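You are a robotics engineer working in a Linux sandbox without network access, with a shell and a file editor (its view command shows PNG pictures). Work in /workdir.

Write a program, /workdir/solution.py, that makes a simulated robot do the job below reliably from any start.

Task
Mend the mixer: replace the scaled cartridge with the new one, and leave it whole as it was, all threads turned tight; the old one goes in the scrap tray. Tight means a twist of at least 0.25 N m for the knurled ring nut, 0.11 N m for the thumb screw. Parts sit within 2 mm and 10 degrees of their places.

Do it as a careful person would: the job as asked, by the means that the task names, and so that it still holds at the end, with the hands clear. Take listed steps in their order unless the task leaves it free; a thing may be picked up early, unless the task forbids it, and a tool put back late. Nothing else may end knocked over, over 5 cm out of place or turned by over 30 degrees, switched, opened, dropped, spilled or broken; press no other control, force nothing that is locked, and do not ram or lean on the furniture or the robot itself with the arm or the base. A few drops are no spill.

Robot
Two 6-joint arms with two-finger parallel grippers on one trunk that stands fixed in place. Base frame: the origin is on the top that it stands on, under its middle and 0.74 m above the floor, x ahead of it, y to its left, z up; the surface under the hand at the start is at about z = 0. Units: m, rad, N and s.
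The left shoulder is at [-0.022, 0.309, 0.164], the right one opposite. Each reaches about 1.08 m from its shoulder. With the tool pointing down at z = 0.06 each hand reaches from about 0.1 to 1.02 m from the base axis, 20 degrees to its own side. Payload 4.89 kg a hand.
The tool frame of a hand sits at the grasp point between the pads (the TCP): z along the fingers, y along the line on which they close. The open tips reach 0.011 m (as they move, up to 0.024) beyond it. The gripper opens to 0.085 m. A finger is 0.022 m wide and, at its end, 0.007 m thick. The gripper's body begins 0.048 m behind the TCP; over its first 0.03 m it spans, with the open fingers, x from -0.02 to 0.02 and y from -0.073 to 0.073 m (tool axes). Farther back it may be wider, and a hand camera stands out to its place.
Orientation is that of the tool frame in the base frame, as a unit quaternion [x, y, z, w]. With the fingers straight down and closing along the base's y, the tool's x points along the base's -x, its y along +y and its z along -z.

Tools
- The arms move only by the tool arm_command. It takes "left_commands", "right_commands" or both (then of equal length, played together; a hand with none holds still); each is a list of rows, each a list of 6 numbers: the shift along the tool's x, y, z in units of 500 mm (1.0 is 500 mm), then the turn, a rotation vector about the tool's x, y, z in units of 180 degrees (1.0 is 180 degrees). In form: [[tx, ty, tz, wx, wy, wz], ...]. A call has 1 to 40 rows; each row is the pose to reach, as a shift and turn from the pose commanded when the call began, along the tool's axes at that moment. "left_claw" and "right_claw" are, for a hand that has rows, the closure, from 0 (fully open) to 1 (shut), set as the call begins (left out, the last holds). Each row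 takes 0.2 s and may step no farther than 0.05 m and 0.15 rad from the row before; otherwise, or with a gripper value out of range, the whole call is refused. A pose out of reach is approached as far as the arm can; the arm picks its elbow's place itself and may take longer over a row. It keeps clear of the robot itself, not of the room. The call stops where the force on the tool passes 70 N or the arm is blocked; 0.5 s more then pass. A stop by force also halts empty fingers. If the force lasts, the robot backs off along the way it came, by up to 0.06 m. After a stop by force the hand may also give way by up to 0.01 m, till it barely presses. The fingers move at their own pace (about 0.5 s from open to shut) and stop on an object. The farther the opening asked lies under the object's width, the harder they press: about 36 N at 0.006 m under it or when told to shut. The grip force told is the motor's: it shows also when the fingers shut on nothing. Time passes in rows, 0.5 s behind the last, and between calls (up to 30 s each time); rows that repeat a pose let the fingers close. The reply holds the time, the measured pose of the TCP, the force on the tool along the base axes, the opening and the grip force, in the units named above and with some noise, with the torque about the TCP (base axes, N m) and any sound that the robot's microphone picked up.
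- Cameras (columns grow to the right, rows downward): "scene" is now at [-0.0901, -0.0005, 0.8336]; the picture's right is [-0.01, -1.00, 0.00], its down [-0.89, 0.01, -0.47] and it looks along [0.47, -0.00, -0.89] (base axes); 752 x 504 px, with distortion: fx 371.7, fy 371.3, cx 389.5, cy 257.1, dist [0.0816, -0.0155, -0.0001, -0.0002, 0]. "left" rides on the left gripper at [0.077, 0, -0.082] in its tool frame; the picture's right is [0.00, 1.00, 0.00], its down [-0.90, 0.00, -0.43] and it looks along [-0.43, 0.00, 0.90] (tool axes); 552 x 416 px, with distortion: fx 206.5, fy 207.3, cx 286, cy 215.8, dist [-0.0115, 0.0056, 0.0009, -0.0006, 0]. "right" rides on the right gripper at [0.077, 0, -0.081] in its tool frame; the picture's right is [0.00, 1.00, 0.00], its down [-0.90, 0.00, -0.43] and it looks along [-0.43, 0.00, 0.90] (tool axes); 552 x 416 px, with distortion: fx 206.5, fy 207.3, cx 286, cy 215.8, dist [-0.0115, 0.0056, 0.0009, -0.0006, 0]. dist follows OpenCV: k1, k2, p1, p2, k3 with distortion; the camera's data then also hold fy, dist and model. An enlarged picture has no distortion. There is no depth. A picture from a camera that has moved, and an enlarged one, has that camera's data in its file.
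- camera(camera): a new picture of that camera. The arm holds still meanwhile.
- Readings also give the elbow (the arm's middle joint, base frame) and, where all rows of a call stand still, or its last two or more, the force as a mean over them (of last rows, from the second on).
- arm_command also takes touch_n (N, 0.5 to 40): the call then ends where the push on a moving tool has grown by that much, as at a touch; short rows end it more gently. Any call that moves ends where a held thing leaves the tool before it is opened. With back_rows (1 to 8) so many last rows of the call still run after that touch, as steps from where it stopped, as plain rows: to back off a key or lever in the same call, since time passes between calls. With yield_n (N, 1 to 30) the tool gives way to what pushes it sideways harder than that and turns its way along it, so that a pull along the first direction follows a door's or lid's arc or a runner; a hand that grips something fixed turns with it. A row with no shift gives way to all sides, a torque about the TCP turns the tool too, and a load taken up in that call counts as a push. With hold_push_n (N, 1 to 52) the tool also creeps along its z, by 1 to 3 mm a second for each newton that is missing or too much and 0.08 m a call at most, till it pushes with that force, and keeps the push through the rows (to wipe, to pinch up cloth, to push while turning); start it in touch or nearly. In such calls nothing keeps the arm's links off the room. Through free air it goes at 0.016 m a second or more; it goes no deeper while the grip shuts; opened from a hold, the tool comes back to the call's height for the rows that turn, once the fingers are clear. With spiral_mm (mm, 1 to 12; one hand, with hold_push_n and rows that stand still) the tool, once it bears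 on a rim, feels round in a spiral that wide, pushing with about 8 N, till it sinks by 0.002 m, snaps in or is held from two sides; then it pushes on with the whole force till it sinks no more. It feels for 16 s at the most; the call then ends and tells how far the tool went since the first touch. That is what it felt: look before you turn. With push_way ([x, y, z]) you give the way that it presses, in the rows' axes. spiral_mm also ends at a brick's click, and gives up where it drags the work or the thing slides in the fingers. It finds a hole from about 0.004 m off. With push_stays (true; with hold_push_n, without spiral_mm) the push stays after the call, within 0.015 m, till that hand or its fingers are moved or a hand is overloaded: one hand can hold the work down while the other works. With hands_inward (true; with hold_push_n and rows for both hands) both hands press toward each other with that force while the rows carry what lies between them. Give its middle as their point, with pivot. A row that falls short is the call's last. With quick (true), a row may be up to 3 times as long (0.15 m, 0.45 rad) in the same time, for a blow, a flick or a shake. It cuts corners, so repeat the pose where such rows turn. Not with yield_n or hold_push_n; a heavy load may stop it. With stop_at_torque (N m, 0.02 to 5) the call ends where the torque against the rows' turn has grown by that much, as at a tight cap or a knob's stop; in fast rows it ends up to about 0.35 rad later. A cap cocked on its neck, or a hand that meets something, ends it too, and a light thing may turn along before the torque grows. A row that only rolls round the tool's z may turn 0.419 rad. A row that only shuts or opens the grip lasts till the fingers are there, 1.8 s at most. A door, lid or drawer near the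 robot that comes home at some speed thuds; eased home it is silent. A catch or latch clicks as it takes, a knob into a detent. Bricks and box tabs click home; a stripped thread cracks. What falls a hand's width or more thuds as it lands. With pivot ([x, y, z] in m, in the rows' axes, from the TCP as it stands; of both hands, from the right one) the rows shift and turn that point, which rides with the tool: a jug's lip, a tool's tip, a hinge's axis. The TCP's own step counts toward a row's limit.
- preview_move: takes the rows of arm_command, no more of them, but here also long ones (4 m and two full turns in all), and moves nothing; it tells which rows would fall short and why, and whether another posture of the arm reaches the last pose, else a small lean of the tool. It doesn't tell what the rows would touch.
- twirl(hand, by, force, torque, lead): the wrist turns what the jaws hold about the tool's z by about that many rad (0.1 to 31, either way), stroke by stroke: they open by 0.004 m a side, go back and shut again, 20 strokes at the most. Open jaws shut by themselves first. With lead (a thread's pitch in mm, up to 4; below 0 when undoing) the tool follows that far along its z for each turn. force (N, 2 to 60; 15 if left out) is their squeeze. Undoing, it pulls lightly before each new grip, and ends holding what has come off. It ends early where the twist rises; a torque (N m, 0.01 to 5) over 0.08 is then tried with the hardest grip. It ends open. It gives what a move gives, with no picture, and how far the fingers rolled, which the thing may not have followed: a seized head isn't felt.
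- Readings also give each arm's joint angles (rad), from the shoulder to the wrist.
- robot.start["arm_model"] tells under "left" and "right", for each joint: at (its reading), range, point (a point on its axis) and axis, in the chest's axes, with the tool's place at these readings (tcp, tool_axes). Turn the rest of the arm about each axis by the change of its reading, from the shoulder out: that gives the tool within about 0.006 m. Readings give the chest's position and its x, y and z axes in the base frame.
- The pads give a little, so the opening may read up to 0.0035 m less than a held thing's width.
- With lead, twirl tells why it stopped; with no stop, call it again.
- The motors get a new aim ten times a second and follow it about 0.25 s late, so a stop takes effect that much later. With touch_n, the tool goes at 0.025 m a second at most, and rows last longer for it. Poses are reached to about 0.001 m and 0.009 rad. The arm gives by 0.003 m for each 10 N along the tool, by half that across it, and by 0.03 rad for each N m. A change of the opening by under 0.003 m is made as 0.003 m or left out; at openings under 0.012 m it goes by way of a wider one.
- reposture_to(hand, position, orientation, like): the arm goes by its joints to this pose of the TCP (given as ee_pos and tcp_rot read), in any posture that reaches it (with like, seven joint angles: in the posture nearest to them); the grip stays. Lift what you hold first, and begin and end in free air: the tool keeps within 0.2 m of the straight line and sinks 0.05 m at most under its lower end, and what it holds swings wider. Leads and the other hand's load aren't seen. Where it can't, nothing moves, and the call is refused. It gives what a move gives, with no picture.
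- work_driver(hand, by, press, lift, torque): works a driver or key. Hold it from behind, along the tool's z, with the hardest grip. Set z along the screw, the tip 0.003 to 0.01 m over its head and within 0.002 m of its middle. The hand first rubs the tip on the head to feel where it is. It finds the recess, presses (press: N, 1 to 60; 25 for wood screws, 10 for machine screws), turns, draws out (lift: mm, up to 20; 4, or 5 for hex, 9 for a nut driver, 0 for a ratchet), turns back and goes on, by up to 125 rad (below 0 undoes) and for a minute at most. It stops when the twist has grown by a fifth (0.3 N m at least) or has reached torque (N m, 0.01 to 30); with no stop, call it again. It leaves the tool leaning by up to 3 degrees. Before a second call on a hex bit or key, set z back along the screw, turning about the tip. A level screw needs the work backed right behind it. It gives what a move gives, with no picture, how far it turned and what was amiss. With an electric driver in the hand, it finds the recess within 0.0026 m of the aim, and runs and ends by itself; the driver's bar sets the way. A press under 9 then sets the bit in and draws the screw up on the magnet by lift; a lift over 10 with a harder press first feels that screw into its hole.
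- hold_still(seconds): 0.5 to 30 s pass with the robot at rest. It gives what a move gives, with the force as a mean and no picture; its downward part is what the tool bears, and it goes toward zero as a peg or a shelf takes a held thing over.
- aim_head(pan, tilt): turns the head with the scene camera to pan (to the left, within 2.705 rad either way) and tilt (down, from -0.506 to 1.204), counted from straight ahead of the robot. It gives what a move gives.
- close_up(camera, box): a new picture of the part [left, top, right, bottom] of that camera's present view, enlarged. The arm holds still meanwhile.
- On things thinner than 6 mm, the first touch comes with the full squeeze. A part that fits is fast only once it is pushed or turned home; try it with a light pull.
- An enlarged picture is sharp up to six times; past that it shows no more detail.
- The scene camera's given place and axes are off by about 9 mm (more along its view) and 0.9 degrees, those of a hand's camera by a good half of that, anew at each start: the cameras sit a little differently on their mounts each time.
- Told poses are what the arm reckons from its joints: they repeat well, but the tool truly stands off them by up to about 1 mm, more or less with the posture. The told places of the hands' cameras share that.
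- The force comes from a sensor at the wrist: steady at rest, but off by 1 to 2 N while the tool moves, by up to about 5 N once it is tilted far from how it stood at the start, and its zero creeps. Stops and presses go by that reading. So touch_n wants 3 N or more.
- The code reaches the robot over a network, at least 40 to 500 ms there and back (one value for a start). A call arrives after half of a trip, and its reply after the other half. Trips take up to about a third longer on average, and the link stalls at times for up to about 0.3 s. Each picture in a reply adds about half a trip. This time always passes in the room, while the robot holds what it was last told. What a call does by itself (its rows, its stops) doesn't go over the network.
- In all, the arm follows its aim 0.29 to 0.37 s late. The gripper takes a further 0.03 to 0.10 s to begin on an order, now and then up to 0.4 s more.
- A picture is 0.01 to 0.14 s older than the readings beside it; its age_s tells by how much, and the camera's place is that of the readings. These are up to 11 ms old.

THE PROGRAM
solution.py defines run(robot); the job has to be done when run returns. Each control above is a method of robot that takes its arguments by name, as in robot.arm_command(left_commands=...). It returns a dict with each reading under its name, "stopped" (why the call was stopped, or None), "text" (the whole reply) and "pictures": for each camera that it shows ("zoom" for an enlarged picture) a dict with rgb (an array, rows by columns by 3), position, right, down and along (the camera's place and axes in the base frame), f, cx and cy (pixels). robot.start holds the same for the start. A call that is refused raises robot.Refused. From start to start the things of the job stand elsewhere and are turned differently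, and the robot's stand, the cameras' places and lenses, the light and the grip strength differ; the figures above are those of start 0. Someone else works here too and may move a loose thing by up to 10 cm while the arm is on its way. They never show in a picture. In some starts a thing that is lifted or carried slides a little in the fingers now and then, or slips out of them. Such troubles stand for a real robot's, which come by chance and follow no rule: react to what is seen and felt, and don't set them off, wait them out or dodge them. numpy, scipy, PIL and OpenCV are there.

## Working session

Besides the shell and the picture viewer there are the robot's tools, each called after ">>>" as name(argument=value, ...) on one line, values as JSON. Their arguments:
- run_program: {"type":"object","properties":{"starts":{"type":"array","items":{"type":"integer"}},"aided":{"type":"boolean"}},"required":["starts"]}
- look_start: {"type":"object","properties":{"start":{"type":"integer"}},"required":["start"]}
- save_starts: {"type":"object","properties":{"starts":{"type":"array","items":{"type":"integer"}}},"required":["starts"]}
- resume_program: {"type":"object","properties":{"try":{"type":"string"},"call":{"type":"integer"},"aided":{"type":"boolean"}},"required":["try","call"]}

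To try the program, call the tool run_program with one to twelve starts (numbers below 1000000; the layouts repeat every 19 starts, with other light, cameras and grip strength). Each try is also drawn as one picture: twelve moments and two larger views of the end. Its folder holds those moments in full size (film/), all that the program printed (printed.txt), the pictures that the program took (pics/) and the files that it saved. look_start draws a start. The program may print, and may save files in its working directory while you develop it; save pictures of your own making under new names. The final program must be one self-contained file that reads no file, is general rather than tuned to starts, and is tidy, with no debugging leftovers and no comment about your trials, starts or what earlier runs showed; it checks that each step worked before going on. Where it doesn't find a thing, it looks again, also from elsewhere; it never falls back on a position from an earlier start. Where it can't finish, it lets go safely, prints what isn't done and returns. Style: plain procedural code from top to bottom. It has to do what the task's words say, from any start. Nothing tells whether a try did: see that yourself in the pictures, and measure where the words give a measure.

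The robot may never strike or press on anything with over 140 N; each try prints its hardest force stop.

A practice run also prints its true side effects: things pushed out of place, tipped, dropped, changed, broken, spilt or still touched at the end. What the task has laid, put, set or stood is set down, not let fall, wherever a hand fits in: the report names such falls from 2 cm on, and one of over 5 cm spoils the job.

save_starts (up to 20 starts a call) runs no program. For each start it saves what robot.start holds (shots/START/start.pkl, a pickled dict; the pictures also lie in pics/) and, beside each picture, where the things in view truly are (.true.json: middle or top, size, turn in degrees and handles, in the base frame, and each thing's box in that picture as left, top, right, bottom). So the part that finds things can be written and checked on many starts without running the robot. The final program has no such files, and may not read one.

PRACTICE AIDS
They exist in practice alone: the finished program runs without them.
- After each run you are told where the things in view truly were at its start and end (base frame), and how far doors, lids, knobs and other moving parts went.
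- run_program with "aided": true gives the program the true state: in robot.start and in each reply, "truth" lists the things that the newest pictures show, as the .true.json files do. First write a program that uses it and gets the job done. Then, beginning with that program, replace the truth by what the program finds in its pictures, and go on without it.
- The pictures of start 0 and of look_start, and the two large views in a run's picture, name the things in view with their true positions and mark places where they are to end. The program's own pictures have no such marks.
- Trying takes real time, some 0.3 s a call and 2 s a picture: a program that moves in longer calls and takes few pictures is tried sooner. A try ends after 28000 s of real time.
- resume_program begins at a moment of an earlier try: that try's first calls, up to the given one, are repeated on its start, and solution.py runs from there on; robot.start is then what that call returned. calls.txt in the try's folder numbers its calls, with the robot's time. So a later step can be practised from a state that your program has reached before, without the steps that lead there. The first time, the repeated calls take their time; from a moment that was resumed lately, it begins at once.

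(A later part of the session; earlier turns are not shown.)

```bash
cd /workdir && cat src/d_finding.py
```

```text
# ---------------------------------------------------------------- finding things

def begin(robot):
    state.update(robot=robot, reading=robot.start, held=None, lost={}, bases={}, cameras={}, fixes={}, table={}, aligned=set())
    where.clear()
    for hand in SIDE:
        state['bases'][hand] = np.array(robot.start['arm_model'][hand]['point'][0][:2])
        state['fixes'][hand] = np.zeros(6)
        pic = robot.start['pictures'][hand]
        state['cameras'][hand] = pic, np.linalg.inv(tool(hand)) @ camera_frame(pic)


def from_hand(hand, pic):
    """A picture with its camera placed by the hand's reading and by how the camera was found to sit."""
    T = tool(hand) @ state['cameras'][hand][1]
    return corrected(dict(pic, right=T[:3, 0], down=T[:3, 1], along=T[:3, 2], position=T[:3, 3]), state['fixes'][hand])


def picture(camera):
    pic = call('camera', camera=camera)['pictures'][camera]
    pic = from_hand(camera, pic) if camera in SIDE else corrected(pic, state['fixes'][camera])
    if camera not in state['table']:
        pixels = project(pic, np.insert(grid((0.25, 0), 0.25, 0.02), 2, 0, 1))
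        state['table'][camera] = np.median(pick_pixels(pic['rgb'], pixels[inside(pic, pixels)]), 0) + 4
    return dict(pic, table=state['table'][camera])


def close_up(hand, point, half):
    """An enlarged picture of what lies within half of a point."""
    pic = from_hand(hand, state['cameras'][hand][0])
    size = np.array(pic['rgb'].shape[1::-1])
    span = size * np.clip(half / pixel_size(pic, point) / size[1], 0.09, 0.5)
    middle = np.clip(project(pic, point), span, size - span)
    box = [int(value) for value in np.r_[middle - span, middle + span]]
    return dict(from_hand(hand, call('close_up', camera=hand, box=box)['pictures']['zoom']), table=state['table'][hand])


def mixer_shape(whole):
    """The outline and the blocks of the mixer, in its own frame: whole, or without its lever."""
    top = [THINGS[name] for name in ('lever', 'thumb screw') if whole]
    edges = [THINGS['mixer']['edges']] + [moved(frame(z=thing['seat']), thing['edges']) for thing in top]
    return np.vstack(edges), THINGS['mixer']['blocks'] + [box + thing['seat'] * UP for thing in top for box in thing['blocks'][::2]]


def reconcile(pics, T, edges, blocks):
    """The camera's fix and the mixer's frame that make pictures from all round agree, and the share of the outline found."""
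    places = np.array([search(pic, edges, 0, grid(T[:2, 3], 0.027, 0.003), 0.003, [yaw_of(T)])[1][:3, 3] for pic in pics])
    T = frame(*places.mean(0), yaw_of(T))
    shift = np.mean([(T[:3, 3] - place) @ camera_frame(pic)[:3, :3] for pic, place in zip(pics, places)], 0)
    shown = [edges[unhidden(pic, moved(T, edges), T, blocks)] for pic in pics]
    fits = [fit(lambda q: [(corrected(pic, q[:6]), moved(frame(q[6], q[7], 0, q[8]), part)) for pic, part in zip(pics, shown)],
                [*(shift + depth * UP), 0, 0, 0, *T[:2, 3], yaw_of(T)], [0.004, 0.004, 0.01, 0.01, 0.01, 0.005, 0.01, 0.01, 0.05], (reach, 0.003, 0.002, 0.001, 0.001))
            for depth in (-0.016, 0, 0.016) for reach in (0.004, 0.008)]
    q, share = max(fits, key=lambda entry: entry[1])
    return q[:6], frame(q[6], q[7], 0, q[8]), share


def align_camera(hand):
    """Looks at the mixer from four sides, which tells both how the hand's camera sits and where the mixer stands."""
    edges, blocks = mixer_shape(on_mixer('lever'))
    T, pics = where['mixer'], []
    travel(hand, stand_at(hand, T[:3, 3] + 0.34 * UP) + 2.4 * TURNED, 0.085)
    score, T = search(picture(hand), edges, 0, grid(T[:2, 3], 0.06, 0.006), 0.006, yaw_of(T) + np.radians([-8, 0, 8]))
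    if score < 0.2:
        raise Setback('the mixer is not where it seemed to be')
    for turn in (2.4, 0.8, -0.8, -2.4):
        travel(hand, stand_at(hand, T[:3, 3] + 0.275 * UP) + turn * TURNED)
        pics.append(close_up(hand, T[:3, 3] + 0.16 * UP, 0.085))
    fix, T, share = reconcile(pics, T, edges, blocks)
    state['fixes'][hand] = state['fixes'][hand] + fix
    if share < 0.5:
        raise Setback('the pictures of the mixer do not agree')
    state['aligned'].add(hand)
    return T


def table_places(step=0.006):
    return np.stack(np.meshgrid(np.arange(-0.04, 0.82, step), np.arange(-0.64, 0.65, step)), -1).reshape(-1, 2)


def match(pic, name, level, places, step):
    """The best match (score, frame) of a thing that has its middle over one of these places."""
    edges, turns = THINGS[name]['edges'], THINGS[name]['turns']
    shift = frame(*-edges[:, :2].mean(0))
    score, T = search(pic, moved(shift, edges), level, places, step, np.arange(turns) * 2 * math.pi / turns)
    return score, T @ shift


def spot(pic, names, places, marked=True, least=0.25):
    """Looks for a thing in any of these lies, at those of the places that are marked in the picture, and notes where it is."""
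    thing, matches = THINGS[names[0]], []
    marked = (marked & ~coloured(pic, 'table')).astype(np.uint8)
    if 'colour' in thing:
        marked &= coloured(pic, thing['colour'])
    width = 3 + 2 * int(0.014 / np.median(pixel_size(pic, np.insert(places, 2, 0, 1))))
    pic, marked = dict(pic, marked=cv2.dilate(marked, np.ones((7, 7))) > 0), cv2.dilate(marked, np.ones((width, width))) > 0
    for name in names:
        middles = np.insert(places, 2, 0.5 * THINGS[name]['edges'][:, 2].max(), 1)
        pixels = project(pic, middles)
        middles = middles[inside(pic, pixels) & pick_pixels(marked, pixels)]
        for other in where.keys() - set(names):
            middles = middles[unhidden(pic, middles, where[other], THINGS[other]['blocks'])]
        if len(middles):
            matches.append((*match(pic, name, 0, middles[:, :2], 0.006), name))
    score, T, name = max(matches, key=lambda entry: entry[0], default=(0, None, None))
    if score > least:
        where[name] = T
    return score > least


def turned_to_arrow(pic, T):
    """Of the four ways that a cartridge's square stem allows, the one in which its red arrow points along x."""
    arrow = np.array([(x, y * (0.0125 - x), 0.062) for x in np.linspace(0.0062, 0.0105, 5) for y in np.linspace(-0.55, 0.55, 5)])
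    red, ways, scores = coloured(pic, 'red'), [T @ frame(yaw=k * math.pi / 2) for k in range(4)], []
    for way in ways:
        points = carry(way, arrow)
        points = points[unhidden(pic, points + 0.003 * UP, way, [column(0.007, 0.066, 0.087)])]
        scores.append(2 * pick_pixels(red, project(pic, points)).sum() - len(points))
    return ways[int(np.argmax(scores))]


def match_tilted(pic, part, middle, levels):
    """The best match (score, frame) of a round part at any tilt, near a place and with its lowest point at one of these levels."""
    edges, fits = SOLIDS[part], []
    for pitch in np.radians(np.arange(0, 181, 15)):
        T = frame(pitch=-pitch) @ frame(z=-edges[:, 2].max() / 2)
        low, yaws = carry(T, edges[:, :3])[:, 2].min(), np.linspace(0, 2 * math.pi, 1 + int(32 * math.sin(pitch)), endpoint=False)
        T = sweep(pic, edges[::2], [frame(z=level - low, yaw=yaw) @ T for level in levels for yaw in yaws], grid(middle, 0.027, 0.003), 0.003)[0][1]
        for reach in (0.004, 0.002):
            T = settled(pic, edges, T, [0.003, 0.003, 0.003, 0.001, 0.15, 0.15], reach)
        fits.append((likeness(pic, edges, T), T))
    return max(fits, key=lambda entry: entry[0])


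def measure(hand, part, wary=False):
    """Measures where and how a part lies near where it is thought to be, warily apart from other things. Tells whether it is there."""
    thought = lie_of(part)
    middle, fits = middle_of(thought), []
    pic, level = close_up(hand, middle, 0.085 if part == 'lever' else 0.07), ground(middle)
    del where[thought]
    if wary:
        pic['marked'] = unexplained(pic, 0.002)
    leeway = [0.003, 0.003, 0.004, 0.3, 0.1, 0.1] if level else [0.003, 0.003, 0.0003, 0.3, 0.001, 0.001]
    for name in lies(part):
        edges = THINGS[name]['edges']
        T = match(pic, name, level, grid(middle, 0.027, 0.003), 0.003)[1]
        if name.endswith('cartridge'):
            T = search(pic, edges, level, grid(T[:2, 3], 0.003, 0.003), 0.003, np.radians(np.arange(0, 90, 6)))[1]
        T = settled(pic, edges, T, leeway, 0.002)
        fits.append((likeness(pic, edges, T) + 0.02 * (name == thought) + 0.03 * name.endswith('upside down'), name, T))
    score, name, T = max(fits, key=lambda entry: entry[0])
    tilted = match_tilted(pic, part, middle, [level]) if wary and 0.1 < score < 0.5 and part != 'lever' else (0, None)
    if tilted[0] > (score + 0.08 if score > 0.38 else 0.3):
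        note_askew(part, tilted[1])
    elif score > 0.38:
        where[name] = turned_to_arrow(pic, T) if name.endswith('cartridge') else T
    else:
        state['lost'][part] = middle
        return False
    name = lie_of(part)
    where['wall'][0, 3] = max(where['wall'][0, 3], carry(where[name], THINGS[name]['edges'][:, :3])[:, 0].max())
    return True


def measure_on_mixer(hand, name):
    """The frame of the topmost part on the mixer, and its likeness there."""
    edges, T = THINGS[name]['edges'], seat(name)
    pic = close_up(hand, carry(T, edges[:, :3].mean(0)), 0.06 if name == 'lever' else 0.045)
    rise = sweep(pic, edges, [frame(z=T[2, 3] + z, yaw=yaw_of(T)) for z in np.arange(-0.002, 0.012, 0.001)], T[None, :2, 3], 0.0015)[0][1][2, 3] - T[2, 3]
    T = T @ frame(*fit(lambda q: [(pic, moved(T @ frame(*q), edges))], [0, 0, rise, 0, 0, 0], [0.0004, 0.0004, 0.003, 0.05, 0.01, 0.01], (0.002, 0.001, 0.0007))[0])
    return turned_to_arrow(pic, T) if 'cartridge' in name else T, likeness(pic, edges, T)


def measure_in_hand():
    """Measures how the held part lies in the jaws: it may have slid along the pads or turned between them."""
    held = state['held']
    edges = THINGS[held['name']]['edges']
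    pic = close_up(held['hand'], carry(tool(held['hand']) @ held['grasp'], edges[:, :3].mean(0)), 0.06 if 'lever' in held['name'] else 0.05)
    T, pads = tool(held['hand']), frame(z=PADS)

    def lying(q):
        return T @ pads @ frame(*q[:3], 0, q[3]) @ np.linalg.inv(pads) @ held['grasp'] @ frame(yaw=q[4])

    trials = [(x, 0, z, pitch, 0) for x in np.arange(-0.012, 0.013, 0.0015) for z in np.arange(-0.006, 0.01, 0.003) for pitch in np.arange(-0.3, 0.31, 0.1)]
    poses = [lying(trial) for trial in trials]
    best = sweep(pic, edges[::2], poses, np.zeros((1, 2)), 0.002)[0][1]
    guess = trials[int(np.argmin([abs(pose - best).sum() for pose in poses]))]
    turn = 0.1 if held['name'].endswith('cartridge') else 1e-4
    firm, loose = [0.001, 0.0003, 0.0002, 0.002, turn], [0.003, 0.0003, 0.003, 0.1, turn]
    fits = [fit(lambda q: [(pic, moved(lying(q), edges))], start, leeway, (0.002, 0.0015, 0.001, 0.0007)) for start, leeway in (([0] * 5, firm), ([0] * 5, loose), (guess, loose))]
    q, share = fits[int(np.argmax([fits[0][1] + 0.1, fits[1][1], fits[2][1]]))]
    if share > 0.3:
        held['grasp'] = np.linalg.inv(T) @ lying(q)


def hands():
    """The hands in the order in which they are tried, each with its camera aligned."""
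    for hand in SIDE:
        if hand not in state['aligned']:
            align_camera(hand)
        yield hand


def hover(hand, place, heights, side=0.0):
    """Takes the open hand over a place or beside it, with its camera as far as may be on the side away from the mixer. Tells whether it could."""
    away = place[:2] - where['mixer'][:2, 3]
    for offset, height, turn in itertools.product([(0, 0), *circle(0.07, 0, count=8)[:, :2]], heights, (0, 0.5, -0.5, 1, -1, 1.5, -1.5)):
        x, y = place[:2] + offset
        stand = stand_at(hand, (x, y, height), math.atan2(-away[1], -away[0]) + side + turn)
        if x > -0.04 and abs(y) < 0.64 and 0.2 < stand[1] < 0.95 and arm_room(hand, stand_frame(hand, stand), 0.085) > 0.02 and in_reach(hand, stand, 0.085):
            travel(hand, stand, 0.085)
            return True
    return False


def views(last):
    """Pictures in which to look for a thing, each with the pixels where it may be: the head's, then the hand's from several places."""
    park()
    pic = state['overview'] = picture('scene')
    yield pic, abs(tones(pic, 1.0) - tones(state['first view'], 1.0)).max(2) > 0.15
    round_mixer = where['mixer'][:3, 3] + circle(0.15, 0, count=4)[:, :3]
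    for place in [last, *round_mixer, *np.array([(0.2, -0.3), (0.4, -0.2), (0.45, 0.2), (0.3, 0.55)])]:
        if hover('left', place, (0.3, 0.36)):
            pic = picture('left')
            yield pic, (np.arange(len(pic['rgb'])) < 0.57 * len(pic['rgb']))[:, None]


def seek(part):
    """Looks for a loose thing from afar, and then from close by at whatever may be it. Tells whether it was found."""
    places = table_places()
    for pic, marked in views(state['lost'].get(part, where['mixer'][:3, 3])):
        marked = marked & unexplained(pic, 0.008)
        for _ in range(3):
            if not spot(pic, lies(part), places, marked, 0.15):
                break
            middle = middle_of(lie_of(part))
            if part == 'scrap tray' or next((measure(hand, part, True) for hand in hands() if hover(hand, middle, (0.16, 0.2, 0.24, 0.28))), False):
                return True
            where.pop(lie_of(part), None)
            places = places[np.linalg.norm(places - middle[:2], axis=1) > 0.02]
    return False


def seek_perched(part):
    """Looks whether a round part has stayed hanging on the mixer's top or lying on its spout. Tells whether it was found."""
    for along, levels, side in ((0, (0.155, 0.165, 0.175), 0), (0, (0.155, 0.165, 0.175), math.pi), (0.06, (0.13,), 0), (0.11, (0.13,), 0)):
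        place = carry(where['mixer'], (along, 0, levels[0] + 0.02))
        if part != 'lever' and hover('left', place, (0.28, 0.31), side):
            score, T = match_tilted(close_up('left', place, 0.06), part, place, levels)
            if score > 0.45:
                note_askew(part, T)
                return True
    return False


def far_edge(pic):
    """How far ahead the table ends."""
    ahead = np.arange(0.3, 1.2, 0.01)
    points = np.stack(np.meshgrid(ahead, np.arange(-0.6, 0.6, 0.02), 0, indexing='ij'), -1)
    return ahead[pick_pixels(coloured(pic, 'table'), project(pic, points)).mean((1, 2)) > 0.2].max(initial=0)


def survey():
    where.clear()
    state['fixes']['scene'] = np.zeros(6)
    park()
    call('aim_head', pan=0.0, tilt=1.15)
    pic = picture('scene')
    places = table_places(0.012)
    ahead = places[(places[:, 0] > 0.08) & (abs(places[:, 1]) < 0.5)]
    score, rough = search(pic, mixer_shape(True)[0], 0, ahead, 0.012, np.arange(24) * math.pi / 12)
    card_score, card = search(pic, THINGS['leaflet']['edges'], 0, table_places(0.02), 0.02, np.radians(np.arange(-48, 49, 8)))
    if min(score, card_score) < 0.2:
        raise Setback('the mixer and its leaflet are not to be seen')
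    where.update({'leaflet': card, 'wall': frame(max(far_edge(pic) - 0.01, card[0, 3] + 0.1))})
    loose = ['scrap tray', 'new cartridge']
    for name in loose:
        spot(pic, [name], table_places())
    where['mixer'] = rough
    where.update({name: seat(name) for name in ('thumb screw', 'lever', 'shroud', 'ring nut', 'old cartridge')})
    mixer = align_camera('left')
    shift = (mixer - rough)[:3, 3]
    for name in where:
        where[name] = mixer @ frame(z=THINGS[name].get('seat', 0)) if name == 'mixer' or on_mixer(name) else frame(*shift) @ where[name]
    where.update({'trunk': frame(), **{hand + ' base': frame(*state['bases'][hand]) for hand in SIDE}})
    state['fixes']['scene'] = np.r_[shift @ camera_frame(pic)[:3, :3], 0, 0, 0]
    state['first view'] = state['overview'] = corrected(pic, state['fixes']['scene'])
    for name in loose:
        if name not in where and not seek(name):
            raise Setback(f'the {name} is nowhere to be seen')


def follow(pic, name, doubt):
    """Notes where a thing is now, if a picture shows it farther from its place than the camera may be wrong."""
    last = where[name]
    if not spot(pic, [name], grid(last[:2, 3], 0.132, 0.006)) or np.linalg.norm((where[name] - last)[:2, 3]) < doubt:
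        where[name] = last


def look_round():
    """Looks with the head whether someone has moved the tray or the new cartridge."""
    pic = picture('scene')
    for name in ('scrap tray', 'new cartridge'):
        if name in where and not on_mixer(name):
            follow(pic, name, 0.015)
```

```bash
cd /workdir && cat src/e_job.py
```

```text
# ---------------------------------------------------------------- taking and setting down

LEAN = -0.52  # of a hand that is to tip a part by a quarter turn, or to keep clear of something
BACK = frame(z=-0.07)  # from where a shove begins to where the hand stands before and after it


def grasp_frame(name, T, turn, lean):
    """The tool frame that grasps a part at T, with the fingertips just off the ground."""
    thing = THINGS[name]
    tips = 0.011 - 0.013 * (thing['width'] / 0.085) ** 2
    height = max(thing['grasp'] - PADS, tips * math.cos(lean) + 0.011 * abs(math.sin(lean)) + 0.0015)
    return frame(*T[:3, 3], yaw_of(T)) @ frame(0, 0, height, turn, lean) @ frame(z=PADS) @ FLIP


def serves(hand, name, turn, lean):
    """Tells whether a grasp lets a part be tipped into its next lie or, if it has none, be put where it belongs."""
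    if 'next' in THINGS[name]:
        return lean < LEAN / 2 and (THINGS[name]['turns'] == 1 or math.cos(turn) > 0)
    seated = stand_at(hand, where['mixer'][:3, 3], yaw_of(where['mixer']) + turn)
    return abs(lean) < 0.1 and 'askew' not in name and (name not in ('lever', 'new cartridge') or abs(seated[3] - seated[0]) < 2.8)


def shaft_room(hand, T, opening, without, floor):
    """The least gap round a hand that comes straight down to T."""
    return min(arm_room(hand, frame(z=z) @ T, opening, without, floor) for z in (0, 0.045, 0.09))


def grasps(hand, name, T, first=0.0):
    """The ways (gap, serves, stand) to grasp a part at T."""
    thing = THINGS[name]
    for turn, lean in itertools.product(first + np.arange(24) * math.pi / 12 if thing['turns'] == 1 else (0, math.pi), (0, LEAN, -LEAN)):
        goal = grasp_frame(name, T, turn, lean)
        yield shaft_room(hand, goal, thing['opening'], [name], T[2, 3] + 0.008), serves(hand, name, turn, lean), stand_of(hand, goal)


def grasp_stand(hand, name, T, any_grasp=True):
    """The best stand in which the hand grasps a part at T, or None: one that serves, with most room round the arm."""
    now = stand_now(hand)
    options = [(good, min(gap, 0.04) - 0.003 * abs(stand[3] - stand[0] - now[3] + now[0]), tuple(stand))
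               for gap, good, stand in grasps(hand, name, T, now[3] - yaw_of(T)) if gap > 0.004 and (good or any_grasp)]
    return next((np.array(stand) for *_, stand in sorted(options, reverse=True) if in_reach(hand, np.array(stand), THINGS[name]['opening'])), None)


def grasp(hand, name, goal):
    """Lowers the open hand round a part and shuts it."""
    height = lower(hand, goal)
    if height < 0.005:
        if height > 0.001:
            lift(hand, 0.002)
        if on_mixer(name):
            bring_to_centre(hand)
        else:
            jaws(hand, 0)
        if holds(hand, name):
            return
        jaws(hand, THINGS[name]['opening'])
    state['missed'] = THINGS[name].get('part', name)
    state['lost'][state['missed']] = where.pop(name)[:3, 3]
    lift(hand, 0.04)
    raise Setback(f'the fingers did not get the {name}')


def note_held(hand, name):
    """Notes how a part lies in the hand that has grasped it, and what it is to become when it is put down."""
    thing, T = THINGS[name], where.pop(name)
    if thing['turns'] == 1 and 'next' in thing:
        T = T @ frame(yaw=yaw_of(tool(hand)) - yaw_of(T))
    relative = np.linalg.inv(tool(hand)) @ T
    relative[1, 3] = 0
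    good = serves(hand, name, yaw_of(np.linalg.inv(relative)), lean_of(tool(hand)))
    held = state['held'] = {'hand': hand, 'name': name, 'grasp': relative, 'serves': good, 'becomes': name, 'tip': np.eye(4)}
    if 'askew' in name:
        held['becomes'] = lies(thing['part'])[0]
    if good and 'next' in thing:
        held.update(becomes=thing['next'], tip=THINGS[thing['next']].get('rest', np.eye(4)) @ np.linalg.inv(thing['rest']))


def take_from_table(hand, part):
    """Picks a part off the table. Tells whether this hand could get at it."""
    measured = False
    for _ in range(8):
        if not lie_of(part) and not seek(part):
            raise Setback(f'the {part} is nowhere to be seen')
        name = lie_of(part)
        stand = grasp_stand(hand, name, where[name])
        if stand is None:
            return False
        goal = stand_frame(hand, stand)
        if measured and math.dist(goal[:2, 3], read(hand, 'ee_pos')[:2]) < 0.005 and abs(stand - stand_now(hand))[3:].max() < 0.1:
            grasp(hand, name, goal)
            note_held(hand, name)
            lift(hand, 0.025)
            return True
        travel(hand, stand + 0.045 * HIGHER, THINGS[name]['opening'])
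        measured = name not in lies(part) or measure(hand, part)
    raise Setback(f'the {part} could not be measured')


def strokes(hand, name, way, least):
    """The strokes (length, first tool frame) in which the shut fingers can come in behind a part and push it one way."""
    points, middle = carry(where[name], THINGS[name]['edges'][:, :3]), middle_of(name)
    start, tips = middle + (((points - middle) @ way).min() - 0.022) * way, min(points[:, 2].max() - 0.007, 0.014)
    for turn, lean in itertools.product(np.arange(4) * math.pi / 2, (0, LEAN, -LEAN, -2 * LEAN)):
        T = frame(*start[:2], tips + 0.011 * abs(math.sin(lean)), math.atan2(way[1], way[0]) + turn, lean) @ frame(z=0.024) @ FLIP
        clear = [arm_room(hand, frame(*(0.01 * k * way)) @ T, 0, [name], tips - 0.002) > least for k in range(9)]
        length = 0.01 * (np.argmin(clear + [False]) - 1)
        if length > 0.015 and min(shaft_room(hand, T @ BACK, 0, [], 0), arm_room(hand, T @ frame(z=-0.03), 0, [], tips)) > least:
            yield length, T


def shoves(hand, name, least):
    """The shoves (first tool frame, shift) that bring a part nearer to where it can be grasped, the best first."""
    T, options = where[name], []
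    points = carry(T, THINGS[name]['edges'][:, :3])
    for way in circle(1, 0, count=24)[:, :3]:
        for length, start in sorted(strokes(hand, name, way, least), key=lambda stroke: 0.01 * abs(lean_of(stroke[1])) - stroke[0])[:1]:
            gaps = [room(np.c_[points + s * way, 0 * points[:, 0]], [name], 0.011) for s in np.linspace(0, length - 0.01, 4)]
            end = frame(*((length - 0.012) * way)) @ T
            if min(gaps) > min(gaps[0] - 0.002, 0.003) and end[0, 3] > min(T[0, 3], 0.04):
                gap = max(gap for other in SIDE for gap, *_ in grasps(other, name, end))
                options.append((min(gap, 0.02) + 0.5 * min(gaps[-1], 0.06) + 0.2 * length, start, length * way))
    return [option[1:] for option in sorted(options, key=lambda option: -option[0])]


def shove(hand, part, least):
    """Pushes a part gently out of a tight place, with at least this gap round the arm. Tells whether this hand had a way to do so."""
    name = lie_of(part)
    for T, shift in shoves(hand, name, least):
        if in_reach(hand, stand_of(hand, T @ BACK), 0):
            travel(hand, stand_of(hand, T @ BACK), 0)
            state['lost'][part] = where.pop(name)[:3, 3] + shift
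            if not play(hand, straight(tool(hand), T, 0.004), touch_n=5):
                play(hand, straight(T, frame(*shift) @ T, 0.004), touch_n=12)
            play(hand, straight(tool(hand), T, 0.01) + straight(T, T @ BACK, 0.02))
            return True
    return False


def holding(goal):
    """The tool frame that puts the held part at the frame goal."""
    return goal @ state['held']['tip'] @ np.linalg.inv(state['held']['grasp'])


def goal_at(hand, place, twist):
    """The frame at a place where the held part comes to be with the wrist turned so far from its middle."""
    return frame(*place, stand_at(hand, place)[3] + twist - yaw_of(holding(np.eye(4))))


def can_put(hand, goal, gap):
    T, opening = holding(goal), THINGS[state['held']['name']]['opening']
    return arm_room(hand, T, opening) > gap and in_reach(hand, stand_of(hand, T), None)


def over(hand, goal, height):
    """Carries the held part over the frame goal, and returns the tool frame that would put it there."""
    travel(hand, stand_of(hand, holding(goal)) + height * HIGHER)
    measure_in_hand()
    return holding(goal)


def release(hand, T):
    held, state['held'] = state['held'], None
    where[held['becomes']] = T
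    jaws(hand, THINGS[held['name']]['opening'])


def set_down(hand, goal):
    name = state['held']['name']
    if lower(hand, over(hand, goal, 0.045), 0.005, 0.006) > 0.008:
        lift(hand, 0.04)
        raise Setback(f'something is in the way of the {name}')
    release(hand, goal)
    lift(hand, 0.045)


def free_place(hand):
    """A frame on the bare table, near the mixer, where the held part can be set down and taken up again."""
    name, pic, places = state['held']['becomes'], state['overview'], table_places(0.02)
    bare = cv2.erode(coloured(pic, 'table').astype(np.uint8), np.ones((3, 3))) > 0
    for place in places[np.argsort(np.linalg.norm(places - where['mixer'][:2, 3], axis=1))]:
        if not 0.3 < np.linalg.norm(place - state['bases'][hand]) < 0.7 or room(np.array([(*place, 0, 0.02)])) < 0.06:
            continue
        for twist in (0, -math.pi / 2, math.pi / 2):
            T = goal_at(hand, (*place, 0), twist)
            feet = hull(name, T) * (1, 1, 0, 0)
            pixels = project(pic, (feet[:, None, :3] + circle(0.04, 0, count=8)[:, :3]).reshape(-1, 3))
            if room(feet) > 0.06 and (inside(pic, pixels) & pick_pixels(bare, pixels)).mean() > 0.98:
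                if can_put(hand, T, 0.035) and grasp_stand(hand, name, T, False) is not None:
                    return T
    raise Setback(f'there is no free place for the {name}')


def pick_up(part):
    """Takes a part from where it lies. One that lies amiss or in a tight place is tipped or moved until it can be grasped as it should."""
    for _ in range(10):
        if state['held'] or any(take_from_table(hand, part) for hand in hands()):
            held = state['held']
            if held['serves'] and ('next' not in THINGS[held['name']] or held['becomes'] == 'thumb screw'):
                return
            set_down(held['hand'], free_place(held['hand']))
        elif not any(shove(hand, part, least) for least in (0.003, -0.003) for hand in hands()):
            state['lost'][part] = where.pop(lie_of(part))[:3, 3]
            raise Setback(f'neither hand can get at the {part}')
    raise Setback(f'the {part} does not come to stand upright')


# ---------------------------------------------------------------- work on the mixer

def wrist_turn():
    """How far the left wrist is turned from its middle."""
    now = stand_now('left')
    return now[3] - now[0]


def stand_over(name, turn, rise=0.0):
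    """The stand in which the left hand grasps a part on the mixer, with the wrist turned so far from its middle."""
    return stand_at('left', seat(name)[:3, 3] + (THINGS[name]['grasp'] + rise) * UP) + turn * TURNED


def rise_of(name):
    """How far over its seat a part on the mixer is."""
    return where[name][2, 3] - THINGS[name]['seat']


def look_at_mixer(name, height, least=0.38):
    """Looks at the topmost part from over it, and notes where it is. Tells whether it is there."""
    stand = stand_over(name, np.clip(wrist_turn(), -2.8, 2.8))
    travel('left', (*stand[:2], max(stand[2] + 0.03, height), *stand[3:]), THINGS[name]['opening'])
    T, score = measure_on_mixer('left', name)
    if score > least:
        where[name] = T
    return score > least


def locate(part):
    """Finds a part again that was lost: first on the mixer, if it was last there and the fingers have not missed it there, then on the table."""
    if not state['held'] and not lie_of(part):
        axis = where['mixer'][:3, 3]
        likely = math.dist(state['lost'].get(part, axis)[:2], axis[:2]) < 0.06 and part != state.pop('missed', None)
        if not (likely and look_at_mixer(part, 0.275) or seek(part) or look_at_mixer(part, 0.26) or seek_perched(part)):
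            raise Setback(f'the {part} is nowhere to be seen')


def feel_axis():
    """Grips the thumb screw two ways, which draws the hand onto the mixer's axis."""
    ways, levels = [], []
    for turn in (-STROKE / 2 + math.pi / 2, -STROKE / 2):
        stand = stand_over('thumb screw', turn)
        if ways:
            order('left', rows_for(0, math.pi / 2, 4))
        else:
            travel('left', stand + 0.03 * HIGHER, THINGS['thumb screw']['opening'])
        grasp('left', 'thumb screw', stand_frame('left', stand))
        ways.append(tool('left')[:2, 1])
        levels.append(ways[-1] @ read('left', 'ee_pos')[:2])
        jaws('left', THINGS['thumb screw']['opening'])
    shift = frame(*(np.linalg.solve(ways, levels) - where['mixer'][:2, 3]))
    if np.linalg.norm(shift[:3, 3]) > 0.004:
        raise Setback('the thumb screw is not where it was seen')
    where.update({name: shift @ T for name, T in where.items() if name == 'mixer' or on_mixer(name)})


def regrip(name, roll):
    jaws('left', THINGS[name]['opening'])
    order('left', rows_for(0, roll, 1 + int(abs(roll) / 0.41)))


def unscrew(name):
    """Turns a part until a light pull shows it free, and ends holding it."""
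    thing, risen = THINGS[name], np.clip(rise_of(name), 0, THINGS[name]['thread'])
    stand = stand_over(name, -STROKE / 2, risen)
    if np.abs(stand - stand_now('left')).max() > 0.03:
        travel('left', stand + 0.035 * HIGHER, thing['opening'])
    grasp('left', name, stand_frame('left', stand))
    for _ in range(12):
        rise = min(thing['pitch'] * STROKE / (2 * math.pi), thing['thread'] - risen)
        risen += rise
        order('left', rows_for(rise, -STROKE, 14) + rows_for(rise, -STROKE, 1) * 2)
        before = read('left', 'force')[2]
        if risen > 0.7 * thing['thread']:
            order('left', rows_for(0.003, 0, 2) + rows_for(0.003, 0, 1) * 2)
            if before - read('left', 'force')[2] < 3.5 and holds('left', name):
                return
            order('left', rows_for(-0.003, 0, 1))
        regrip(name, STROKE)
        jaws('left', 0)
    raise Setback(f'the {name} does not come off')


def loosen_screw():
    locate('thumb screw')
    feel_axis()
    unscrew('thumb screw')
    order('left', rows_for(-0.005, 0, 4), touch_n=3)
    jaws('left', THINGS['thumb screw']['opening'])
    lift('left', 0.02)


def take_from_mixer(name):
    thing = THINGS[name]
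    if 'pitch' in thing:
        unscrew(name)
        where[name] = frame(z=thing['thread'] + 0.003) @ seat(name)
    else:
        turn = np.clip(wrist_turn(), -2.0, 2.0)
        if name == 'lever':
            turn = near(yaw_of(seat(name)) - stand_over(name, 0)[0], 0, math.pi)
        stand = stand_over(name, turn, rise_of(name))
        travel('left', stand + 0.04 * HIGHER, thing['opening'])
        grasp('left', name, stand_frame('left', stand))
    note_held('left', name)
    if name == 'lever':
        where.pop('thumb screw', None)
    if order('left', rows_for(0.012, 0, 4), touch_n=40):
        release('left', seat(name))
        raise Setback(f'the {name} is stuck')
    lift('left', 0.2 - thing['seat'] if 'cartridge' not in name else 0.05)


def take(part):
    """Gets a part into a hand, and tells which."""
    locate(part)
    if on_mixer(part):
        take_from_mixer(part)
    else:
        pick_up(part)
    return state['held']['hand']


def take_off(part):
    locate(part)
    if not state['held'] and where[lie_of(part)][2, 3] > 0.1:
        take(part)
    if state['held']:
        look_round()
        set_down(state['held']['hand'], free_place(state['held']['hand']))


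def tray_place(hand):
    """A frame in the tray, as near to its middle as may be, where the held part can be set down."""
    for x, y in sorted(((x, y) for x in np.linspace(-0.045, 0.045, 7) for y in (-0.025, 0, 0.025)), key=lambda place: math.hypot(*place)):
        place = carry(where['scrap tray'], (x, y, 0.004))
        for twist in sorted(np.linspace(-2.7, 2.7, 19), key=abs):
            T = goal_at(hand, place, twist)
            if math.dist(place[:2], state['bases'][hand]) > 0.23 and room(hull(state['held']['name'], T)) > 0.008 and can_put(hand, T, 0.012):
                return T
    raise Setback('the scrap tray is out of reach')


def scrap(part):
    """Sets a part down in the tray. One that has fallen into it is set down anew, if the hand can get at it."""
    locate(part)
    name = lie_of(part)
    if not name or not in_tray(middle_of(name)) or grasp_stand('left', name, where[name]) is not None:
        hand = take(part)
        look_round()
        travel(hand, stand_of(hand, holding(tray_place(hand))) + 0.08 * HIGHER)
        follow(picture(hand), 'scrap tray', 0)
        set_down(hand, tray_place(hand))
        if not measure(hand, part) or not in_tray(middle_of(lie_of(part))):
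            raise Setback(f'the {part} is not seen in the tray')


def push(hand, force, rows=None, **options):
    """Presses straight down."""
    order(hand, rows or [STILL] * 6, hold_push_n=force, push_way=(-tool(hand)[2, :3]).tolist(), **options)


def slide_on(hand, name):
    """Lowers the held part onto its seat, or onto the mouth of its thread, and lets go of it there."""
    thing, keyed = THINGS[name], name in ('lever', 'new cartridge')
    goal = frame(z=thing.get('thread', 0)) @ seat(name)
    if not keyed:
        goals = [goal_at(hand, goal[:3, 3], twist) for twist in (STROKE / 2 if name == 'ring nut' else 0, -1.5, 1.5, -2.5, 2.5)]
        goal = next((T for T in goals if in_reach(hand, stand_of(hand, holding(T)), None)), goals[0])
    T = over(hand, goal, max(0.207 - goal[2, 3], 0.03) if 'cartridge' not in name else thing['entry'] + 0.02)

    def height():
        return read(hand, 'ee_pos')[2] - T[2, 3]

    lower(hand, T, thing['entry'] - thing.get('thread', 0) + 0.004, 0.002)
    for remedy in ('spiral', 'wiggle', 'spiral', None):
        last = math.inf
        while last - height() > 0.002 and height() > 0.002:
            last = height()
            push(hand, 8)
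        if height() < 0.003:
            push(hand, thing['push'])
            release(hand, goal)
            return lift(hand, 0.04)
        if remedy == 'spiral':
            push(hand, 8, [STILL] * 2, spiral_mm=4)
        elif remedy == 'wiggle' and keyed:
            push(hand, 6, [[0, 0, 0, 0, 0, 0.12 * math.sin(k * math.pi / 10) / math.pi] for k in range(1, 21)])
    lift(hand, thing['entry'] - height() + 0.015)
    raise Setback(f'the {name} does not go on')


def press_home(name):
    """Presses on a part with both fingertips, so that it snaps on."""
    stand = stand_over(name, np.clip(wrist_turn(), -2.8, 2.8), 0.018)
    travel('left', stand + 0.015 * HIGHER, 0.034)
    lower('left', stand_frame('left', stand), 0.007, 0.003)
    push('left', 32)
    lift('left', 0.04)


def tighten(name, twist):
    """Turns a part on by a little, and tells whether it then bore this twist."""
    if wrist_turn() < -0.8:
        regrip(name, -2.0)
    stopped = call('twirl', hand='left', by=1.5, force=30, torque=twist, lead=THINGS[name]['pitch'] * 1000)['stopped']
    return 'rose to the torque' in (stopped or '')


def screw_down(name):
    """Runs a part down its thread, slowly toward the end, and turns it tight."""
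    thing, lead, stalls = THINGS[name], THINGS[name]['pitch'] / (2 * math.pi), 0
    stand = stand_over(name, STROKE / 2, np.clip(rise_of(name), 0, thing['thread']))
    if np.abs(stand - stand_now('left')).max() > 0.03:
        travel('left', stand + 0.03 * HIGHER, thing['opening'])
    grasp('left', name, stand_frame('left', stand))
    for _ in range(12):
        left, sink = max(rise_of(name), 0), lead * STROKE
        stalled = order('left', rows_for(-min(sink, left), STROKE, 14 if left > 1.3 * sink else 28), stop_at_torque=thing['drag'])
        where[name] = frame(z=-min(lead * (STROKE / 2 - wrist_turn() + 1.5 * stalled), left)) @ where[name]
        if stalled and tighten(name, thing['twists'][min(stalls, 2)]):
            return jaws('left', thing['opening'])
        stalls = stalls + 1 if stalled else 0
        regrip(name, wrist_turn() - STROKE / 2)
        jaws('left', 0)
    raise Setback(f'the {name} does not get tight')


def check_seated(name):
    del where[name]
    state['lost'].pop(name, None)
    if not look_at_mixer(name, 0.232, 0.2):
        raise Setback(f'the {name} is not seen on the mixer')
    turn = yaw_of(np.linalg.inv(seat(name)) @ where[name]) if name in ('lever', 'new cartridge') else 0
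    if abs(rise_of(name)) > (0.0012 if name == 'shroud' else 0.002) or abs(turn) > 0.1:
        raise Setback(f'the {name} does not sit as it should')
    where[name] = seat(name)


def put_on(name):
    locate(name)
    if name != 'thumb screw' or not on_mixer(name):
        slide_on(take(name), name)
    if 'pitch' in THINGS[name]:
        screw_down(name)
    if name == 'shroud':
        press_home(name)
    check_seated(name)


# ---------------------------------------------------------------- the job

STEPS = [
    ('find the mixer, the scrap tray and the new cartridge', survey, ()),
    ('undo the thumb screw', loosen_screw, ()),
    ('take off the lever', take_off, ('lever',)),
    ('take off the shroud', take_off, ('shroud',)),
    ('take off the ring nut', take_off, ('ring nut',)),
    ('put the old cartridge in the scrap tray', scrap, ('old cartridge',)),
    ('fit the new cartridge', put_on, ('new cartridge',)),
    ('fit the ring nut and turn it tight', put_on, ('ring nut',)),
    ('fit the shroud', put_on, ('shroud',)),
    ('fit the lever', put_on, ('lever',)),
    ('turn the thumb screw tight', put_on, ('thumb screw',))]


def get_clear():
    """Lifts the hands off whatever they have met."""
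    for hand in SIDE:
        if read(hand, 'ee_pos')[2] < 0.26:
            if not state['held']:
                jaws(hand, min(read(hand, 'width') + 0.012, 0.085))
            lift(hand, 0.03)


def tidy_up():
    """Sets down what is still held, and parks the arms."""
    if state['held']:
        hand = state['held']['hand']
        set_down(hand, free_place(hand))
    park()


def attempt(words, step, arguments):
    """Does a step, and begins it anew after a setback. Tells whether it got done."""
    for tried in range(4):
        try:
            if tried:
                get_clear()
            step(*arguments)
            return True
        except (Setback, state['robot'].Refused) as reason:
            print(f'While trying to {words}: {reason}.')
    return False


def run(robot):
    begin(robot)
    left = list(STEPS)
    while left and attempt(*left[0]):
        del left[0]
    attempt('get the hands clear', tidy_up, ())
    print('Not done: ' + '; '.join(words for words, *_ in left) + '.' if left else 'The mixer is mended.')
```

```bash
cd /workdir && ls runs 2>/dev/null | tail -30; ls; cat dev/v.sh dev/ed.py dev/trace.py dev/x3.py dev/x5.py
```

```text
035_start124
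035_start125
035_start126
035_start127
035_start128
035_start129
035_start130
035_start131
035_start132
035_start133
035_start134
036_start135
036_start136
036_start137
036_start138
036_start139
036_start140
036_start141
036_start142
036_start143
036_start144
036_start145
036_start146
038_start127
039_start127
040_start129
041_start125
042_start140
043_start130
044_start133
__pycache__
dev
lib.py
m1.png
m2.png
pics
runs
shots
solution.py
src
start0
t1.py
t2.py
t3.py
t4.py
t5.py
t6.py
t7.py
t8.py
t9.py
#!/bin/bash
# v.sh run from [lines] : moves and findings, compact
grep -vE "^   -> (search|fit|likeness)|preview every|^spot|^hover|-> hover|^measure|^seek|^take_from_table" /workdir/runs/$1/trace.txt | sed 's/ g=[0-9.]*//; s/ arm / /; s/  */ /g; s/, /,/g; s/claw=/c/; s/touch_n=/T/; s/ Tz=[-0-9.]*//; s/knurled //; s/chrome //' | awk -v p="$2" 'f||$0~p{f=1;print}' | grep -vE "${5:-^$}" | cut -c1-${4:-150} | head -n ${3:-100}
A='/workdir/src/a_vision.py';B='/workdir/src/b_things.py';C='/workdir/src/c_motion.py';D='/workdir/src/d_finding.py';J='/workdir/src/e_job.py';TR='/workdir/dev/trace.py'
def sub(f,a,b,n=1):
    s=open(f).read(); assert a in s,(f,a); open(f,'w').write(s.replace(a,b,n))
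def func(f,name,text):
    """replace a whole top-level function"""
    import re
    s=open(f).read(); m=re.search(r'^def '+name+r'\(.*?(?=^\S|\Z)',s.replace('def '+name+'(','def '+name+'(',1),re.S|re.M)
    i=s.index('\ndef '+name+'(')+1; m=re.search(r'\n\n\n\S|\Z',s[i:]); j=i+m.start()
    open(f,'w').write(s[:i]+text.strip('\n')+(s[j:] if s[j:] else '\n'))


# ---- dev tracing
import pickle as _pk, time as _tm, functools as _ft
np.set_printoptions(precision=4, suppress=True, linewidth=200)
_LOG = []
def _say(*a):
    _LOG.append(' '.join(str(x) for x in a))
def _flush():
    open('trace.txt', 'w').write('\n'.join(_LOG) + '\n')
    _pk.dump(_DATA, open('data.pkl', 'wb'))
_DATA = []
_call = call
_N = [0]
_STD = ('time', 'left_', 'right_', 'chest', 'head pan')
def call(control, **a):
    r = _call(control, **a); _N[0] += 1
    hand = a.get('hand') or ('right' if 'right_commands' in a else 'left')
    opt = {k: (len(v) if k.endswith('commands') else round(v, 3) if isinstance(v, float) else v) for k, v in a.items()}
    opt = ' '.join(f"{k.replace('left_', '').replace('right_', 'R').replace('commands', 'n')}={v}" for k, v in opt.items())
    if 'left_ee_pos' in r:
        T = tool(hand)
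        ex = ' | '.join(l for l in r['text'].split('\n') if l and not l.startswith(_STD) and l != r['stopped'] and 'joints allow' not in l)
        _say(f"  #{_N[0]} t={r['time']} {control[:3]} {opt} p={np.round(T[:3,3]*1000,1)} y={math.degrees(yaw_of(T)):.1f}{f' l={math.degrees(lean_of(T)):.0f}' if abs(lean_of(T)) > .03 else ''} F={r[hand+'_force']} Tz={r[hand+'_wrist_torque'][2]} w={r[hand+'_width']} g={r[hand+'_grip_force']}", (r['stopped'] or '').replace('stopped in ','').replace(' (left hand)','').replace('the force on the tool changed by as much as was asked','TOUCH').split('; the commanded')[0][:150], ex[:250])
    elif control == 'preview_move':
        _say(f"  #{_N[0]} preview", r['text'][:150])
    else:
        tr = {t['name']: (t.get('centre') or t.get('top'), t['yaw'], t.get('tilt'), t.get('foot_top_z')) for t in r.get('truth', []) if t['name'] != 'leaflet'}
        _say(f"  #{_N[0]} {control} {a['camera']}", ' '.join(f"{k}:{np.round(np.array(v[0])*1000).astype(int)}y{v[1]:.0f}t{v[2] or 0:.0f}" for k, v in tr.items() if any(_SHORT.get(k, k) in s for s in _STACK_NAMES())))
        _DATA.append(dict(n=_N[0], where={k: v.copy() for k, v in where.items()}, held=dict(state['held']) if state['held'] else None, fixes=dict(state['fixes']), tools={h: tool(h) for h in SIDE}, camera=a['camera'], truth=r.get('truth'), caller=_STACK[-1] if _STACK else None))
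    return r
def _fmt(x):
    if isinstance(x, np.ndarray) and x.shape == (4, 4):
        return f"<{np.round(x[:3,3]*1000,1)} yaw {math.degrees(yaw_of(x)):.1f} tilt {math.degrees(math.acos(min(1,abs(x[2,2])))):.1f}>"
    if isinstance(x, tuple): return '(' + ', '.join(_fmt(v) for v in x) + ')'
    if isinstance(x, float): return f'{x:.4f}'
    if isinstance(x, dict): return '{..}'
    if isinstance(x, np.ndarray) and x.size > 12: return '[..]'
    return str(x)
_STACK = []
_SHORT = {'mixer lever': 'lever', 'chrome shroud': 'shroud', 'scaled cartridge': 'old cartridge', 'knurled ring nut': 'ring nut'}
def _STACK_NAMES(): return {x for s in _STACK for x in s} | ({state['held']['name']} if state['held'] else set())
def _wrap(name, args=True):
    f = globals()[name]
    @_ft.wraps(f)
    def g(*a, **k):
        if args: _say(name, *[_fmt(x) for x in a if isinstance(x, str)])
        _STACK.append((name,) + tuple(x for x in a if isinstance(x, str)) + tuple(x[0] for x in a if isinstance(x, list) and isinstance(x[0], str)))
        try:
            r = f(*a, **k)
        except Setback as e:
            _say('  SETBACK in', name, e); raise
        finally:
            _STACK.pop()
        extra = ''
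        if name in ('measure', 'spot'):
            _l = lie_of(a[1] if name == 'measure' else THINGS[a[1][0]].get('part', a[1][0]))
            if _l: extra = _l + ' ' + _fmt(where[_l])
        if name == 'measure_in_hand': extra = _fmt(state['held']['grasp']) + ' world ' + _fmt(tool(state['held']['hand']) @ state['held']['grasp'])
        if name == 'feel_axis': extra = _fmt(where['mixer'])
        if r is not None or extra: _say('   ->', name, _fmt(r), extra)
        return r
    globals()[name] = g
for _n in 'align_camera spot seek measure measure_on_mixer measure_in_hand take_from_table set_down free_place feel_axis unscrew take_from_mixer slide_on screw_down press_home check_seated hover shove seek_perched'.split(): _wrap(_n)
for _n in 'fit search likeness'.split(): _wrap(_n, False)
def _keep(name):
    f = globals()[name]
    def g(*a):
        p = f(*a); _DATA[-1]['seen'] = {k: v for k, v in p.items() if k != 'rgb'}; return p
    globals()[name] = g
_keep('picture'); _keep('close_up')
_run = run
def run(robot):
    try:
        _run(robot)
    finally:
        _flush()
        print('calls', _N[0], 'time', state['reading']['time'])

# ---- dev: let go of things at random, to practise the recovery
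_order = order
_DROP = {'p': 0.22, 'parts': None, 'per_step': 1, 'step': None, 'n': 0}
def order(hand, rows, opening=None, **options):
    held = state['held']
    if 'rng' not in _DROP:
        _DROP['rng'] = np.random.default_rng(int(state['robot'].start['pictures']['scene']['rgb'].sum()) % 100000)
    rng = _DROP['rng']
    rows = np.array(rows, float)
    if held and not options and opening is None and np.linalg.norm(rows[-1, :3]) > 0.04 and _DROP['n'] < _DROP['per_step'] and (not _DROP['parts'] or any(p in held['name'] for p in _DROP['parts'])) and rng.random() < _DROP['p']:
        _DROP['n'] += 1
        k = int(rng.integers(1, len(rows)))
        frames = [tool(hand) @ np.r_[np.c_[Rotation.from_rotvec(r[3:] * math.pi).as_matrix(), r[:3] * 0.5], [[0, 0, 0, 1]]] for r in rows]
        _order(hand, rows[:k])
        _say('DROP', held['name'], _fmt(tool(hand) @ held['grasp']), _STACK)
        print('DROP', held['name'], _fmt(tool(hand) @ held['grasp']))
        rest = rows_to(hand, frames[k:k + 3])
        return _order(hand, rest, min(THINGS[held['name']]['width'] + 0.008, 0.085))
    return _order(hand, rows, opening, **options)
_attempt = attempt
def attempt(*a):
    _DROP['n'] = 0
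    _say('STEP', a[0])
    return _attempt(*a)

# ---- dev: resume after a loss
def begin(robot):
    s, w, step, part = _pk.load(open(min(__import__('glob').glob('/workdir/dev/resume_*.pkl'), key=lambda f: abs(float(f.split('_')[-1][:-4]) - robot.start['time'])), 'rb'))
    state.update(s, robot=robot, reading=robot.start); where.update(w)
    state['lost'][part] = read('left', 'ee_pos')
    del STEPS[:step]
    get_clear()
```

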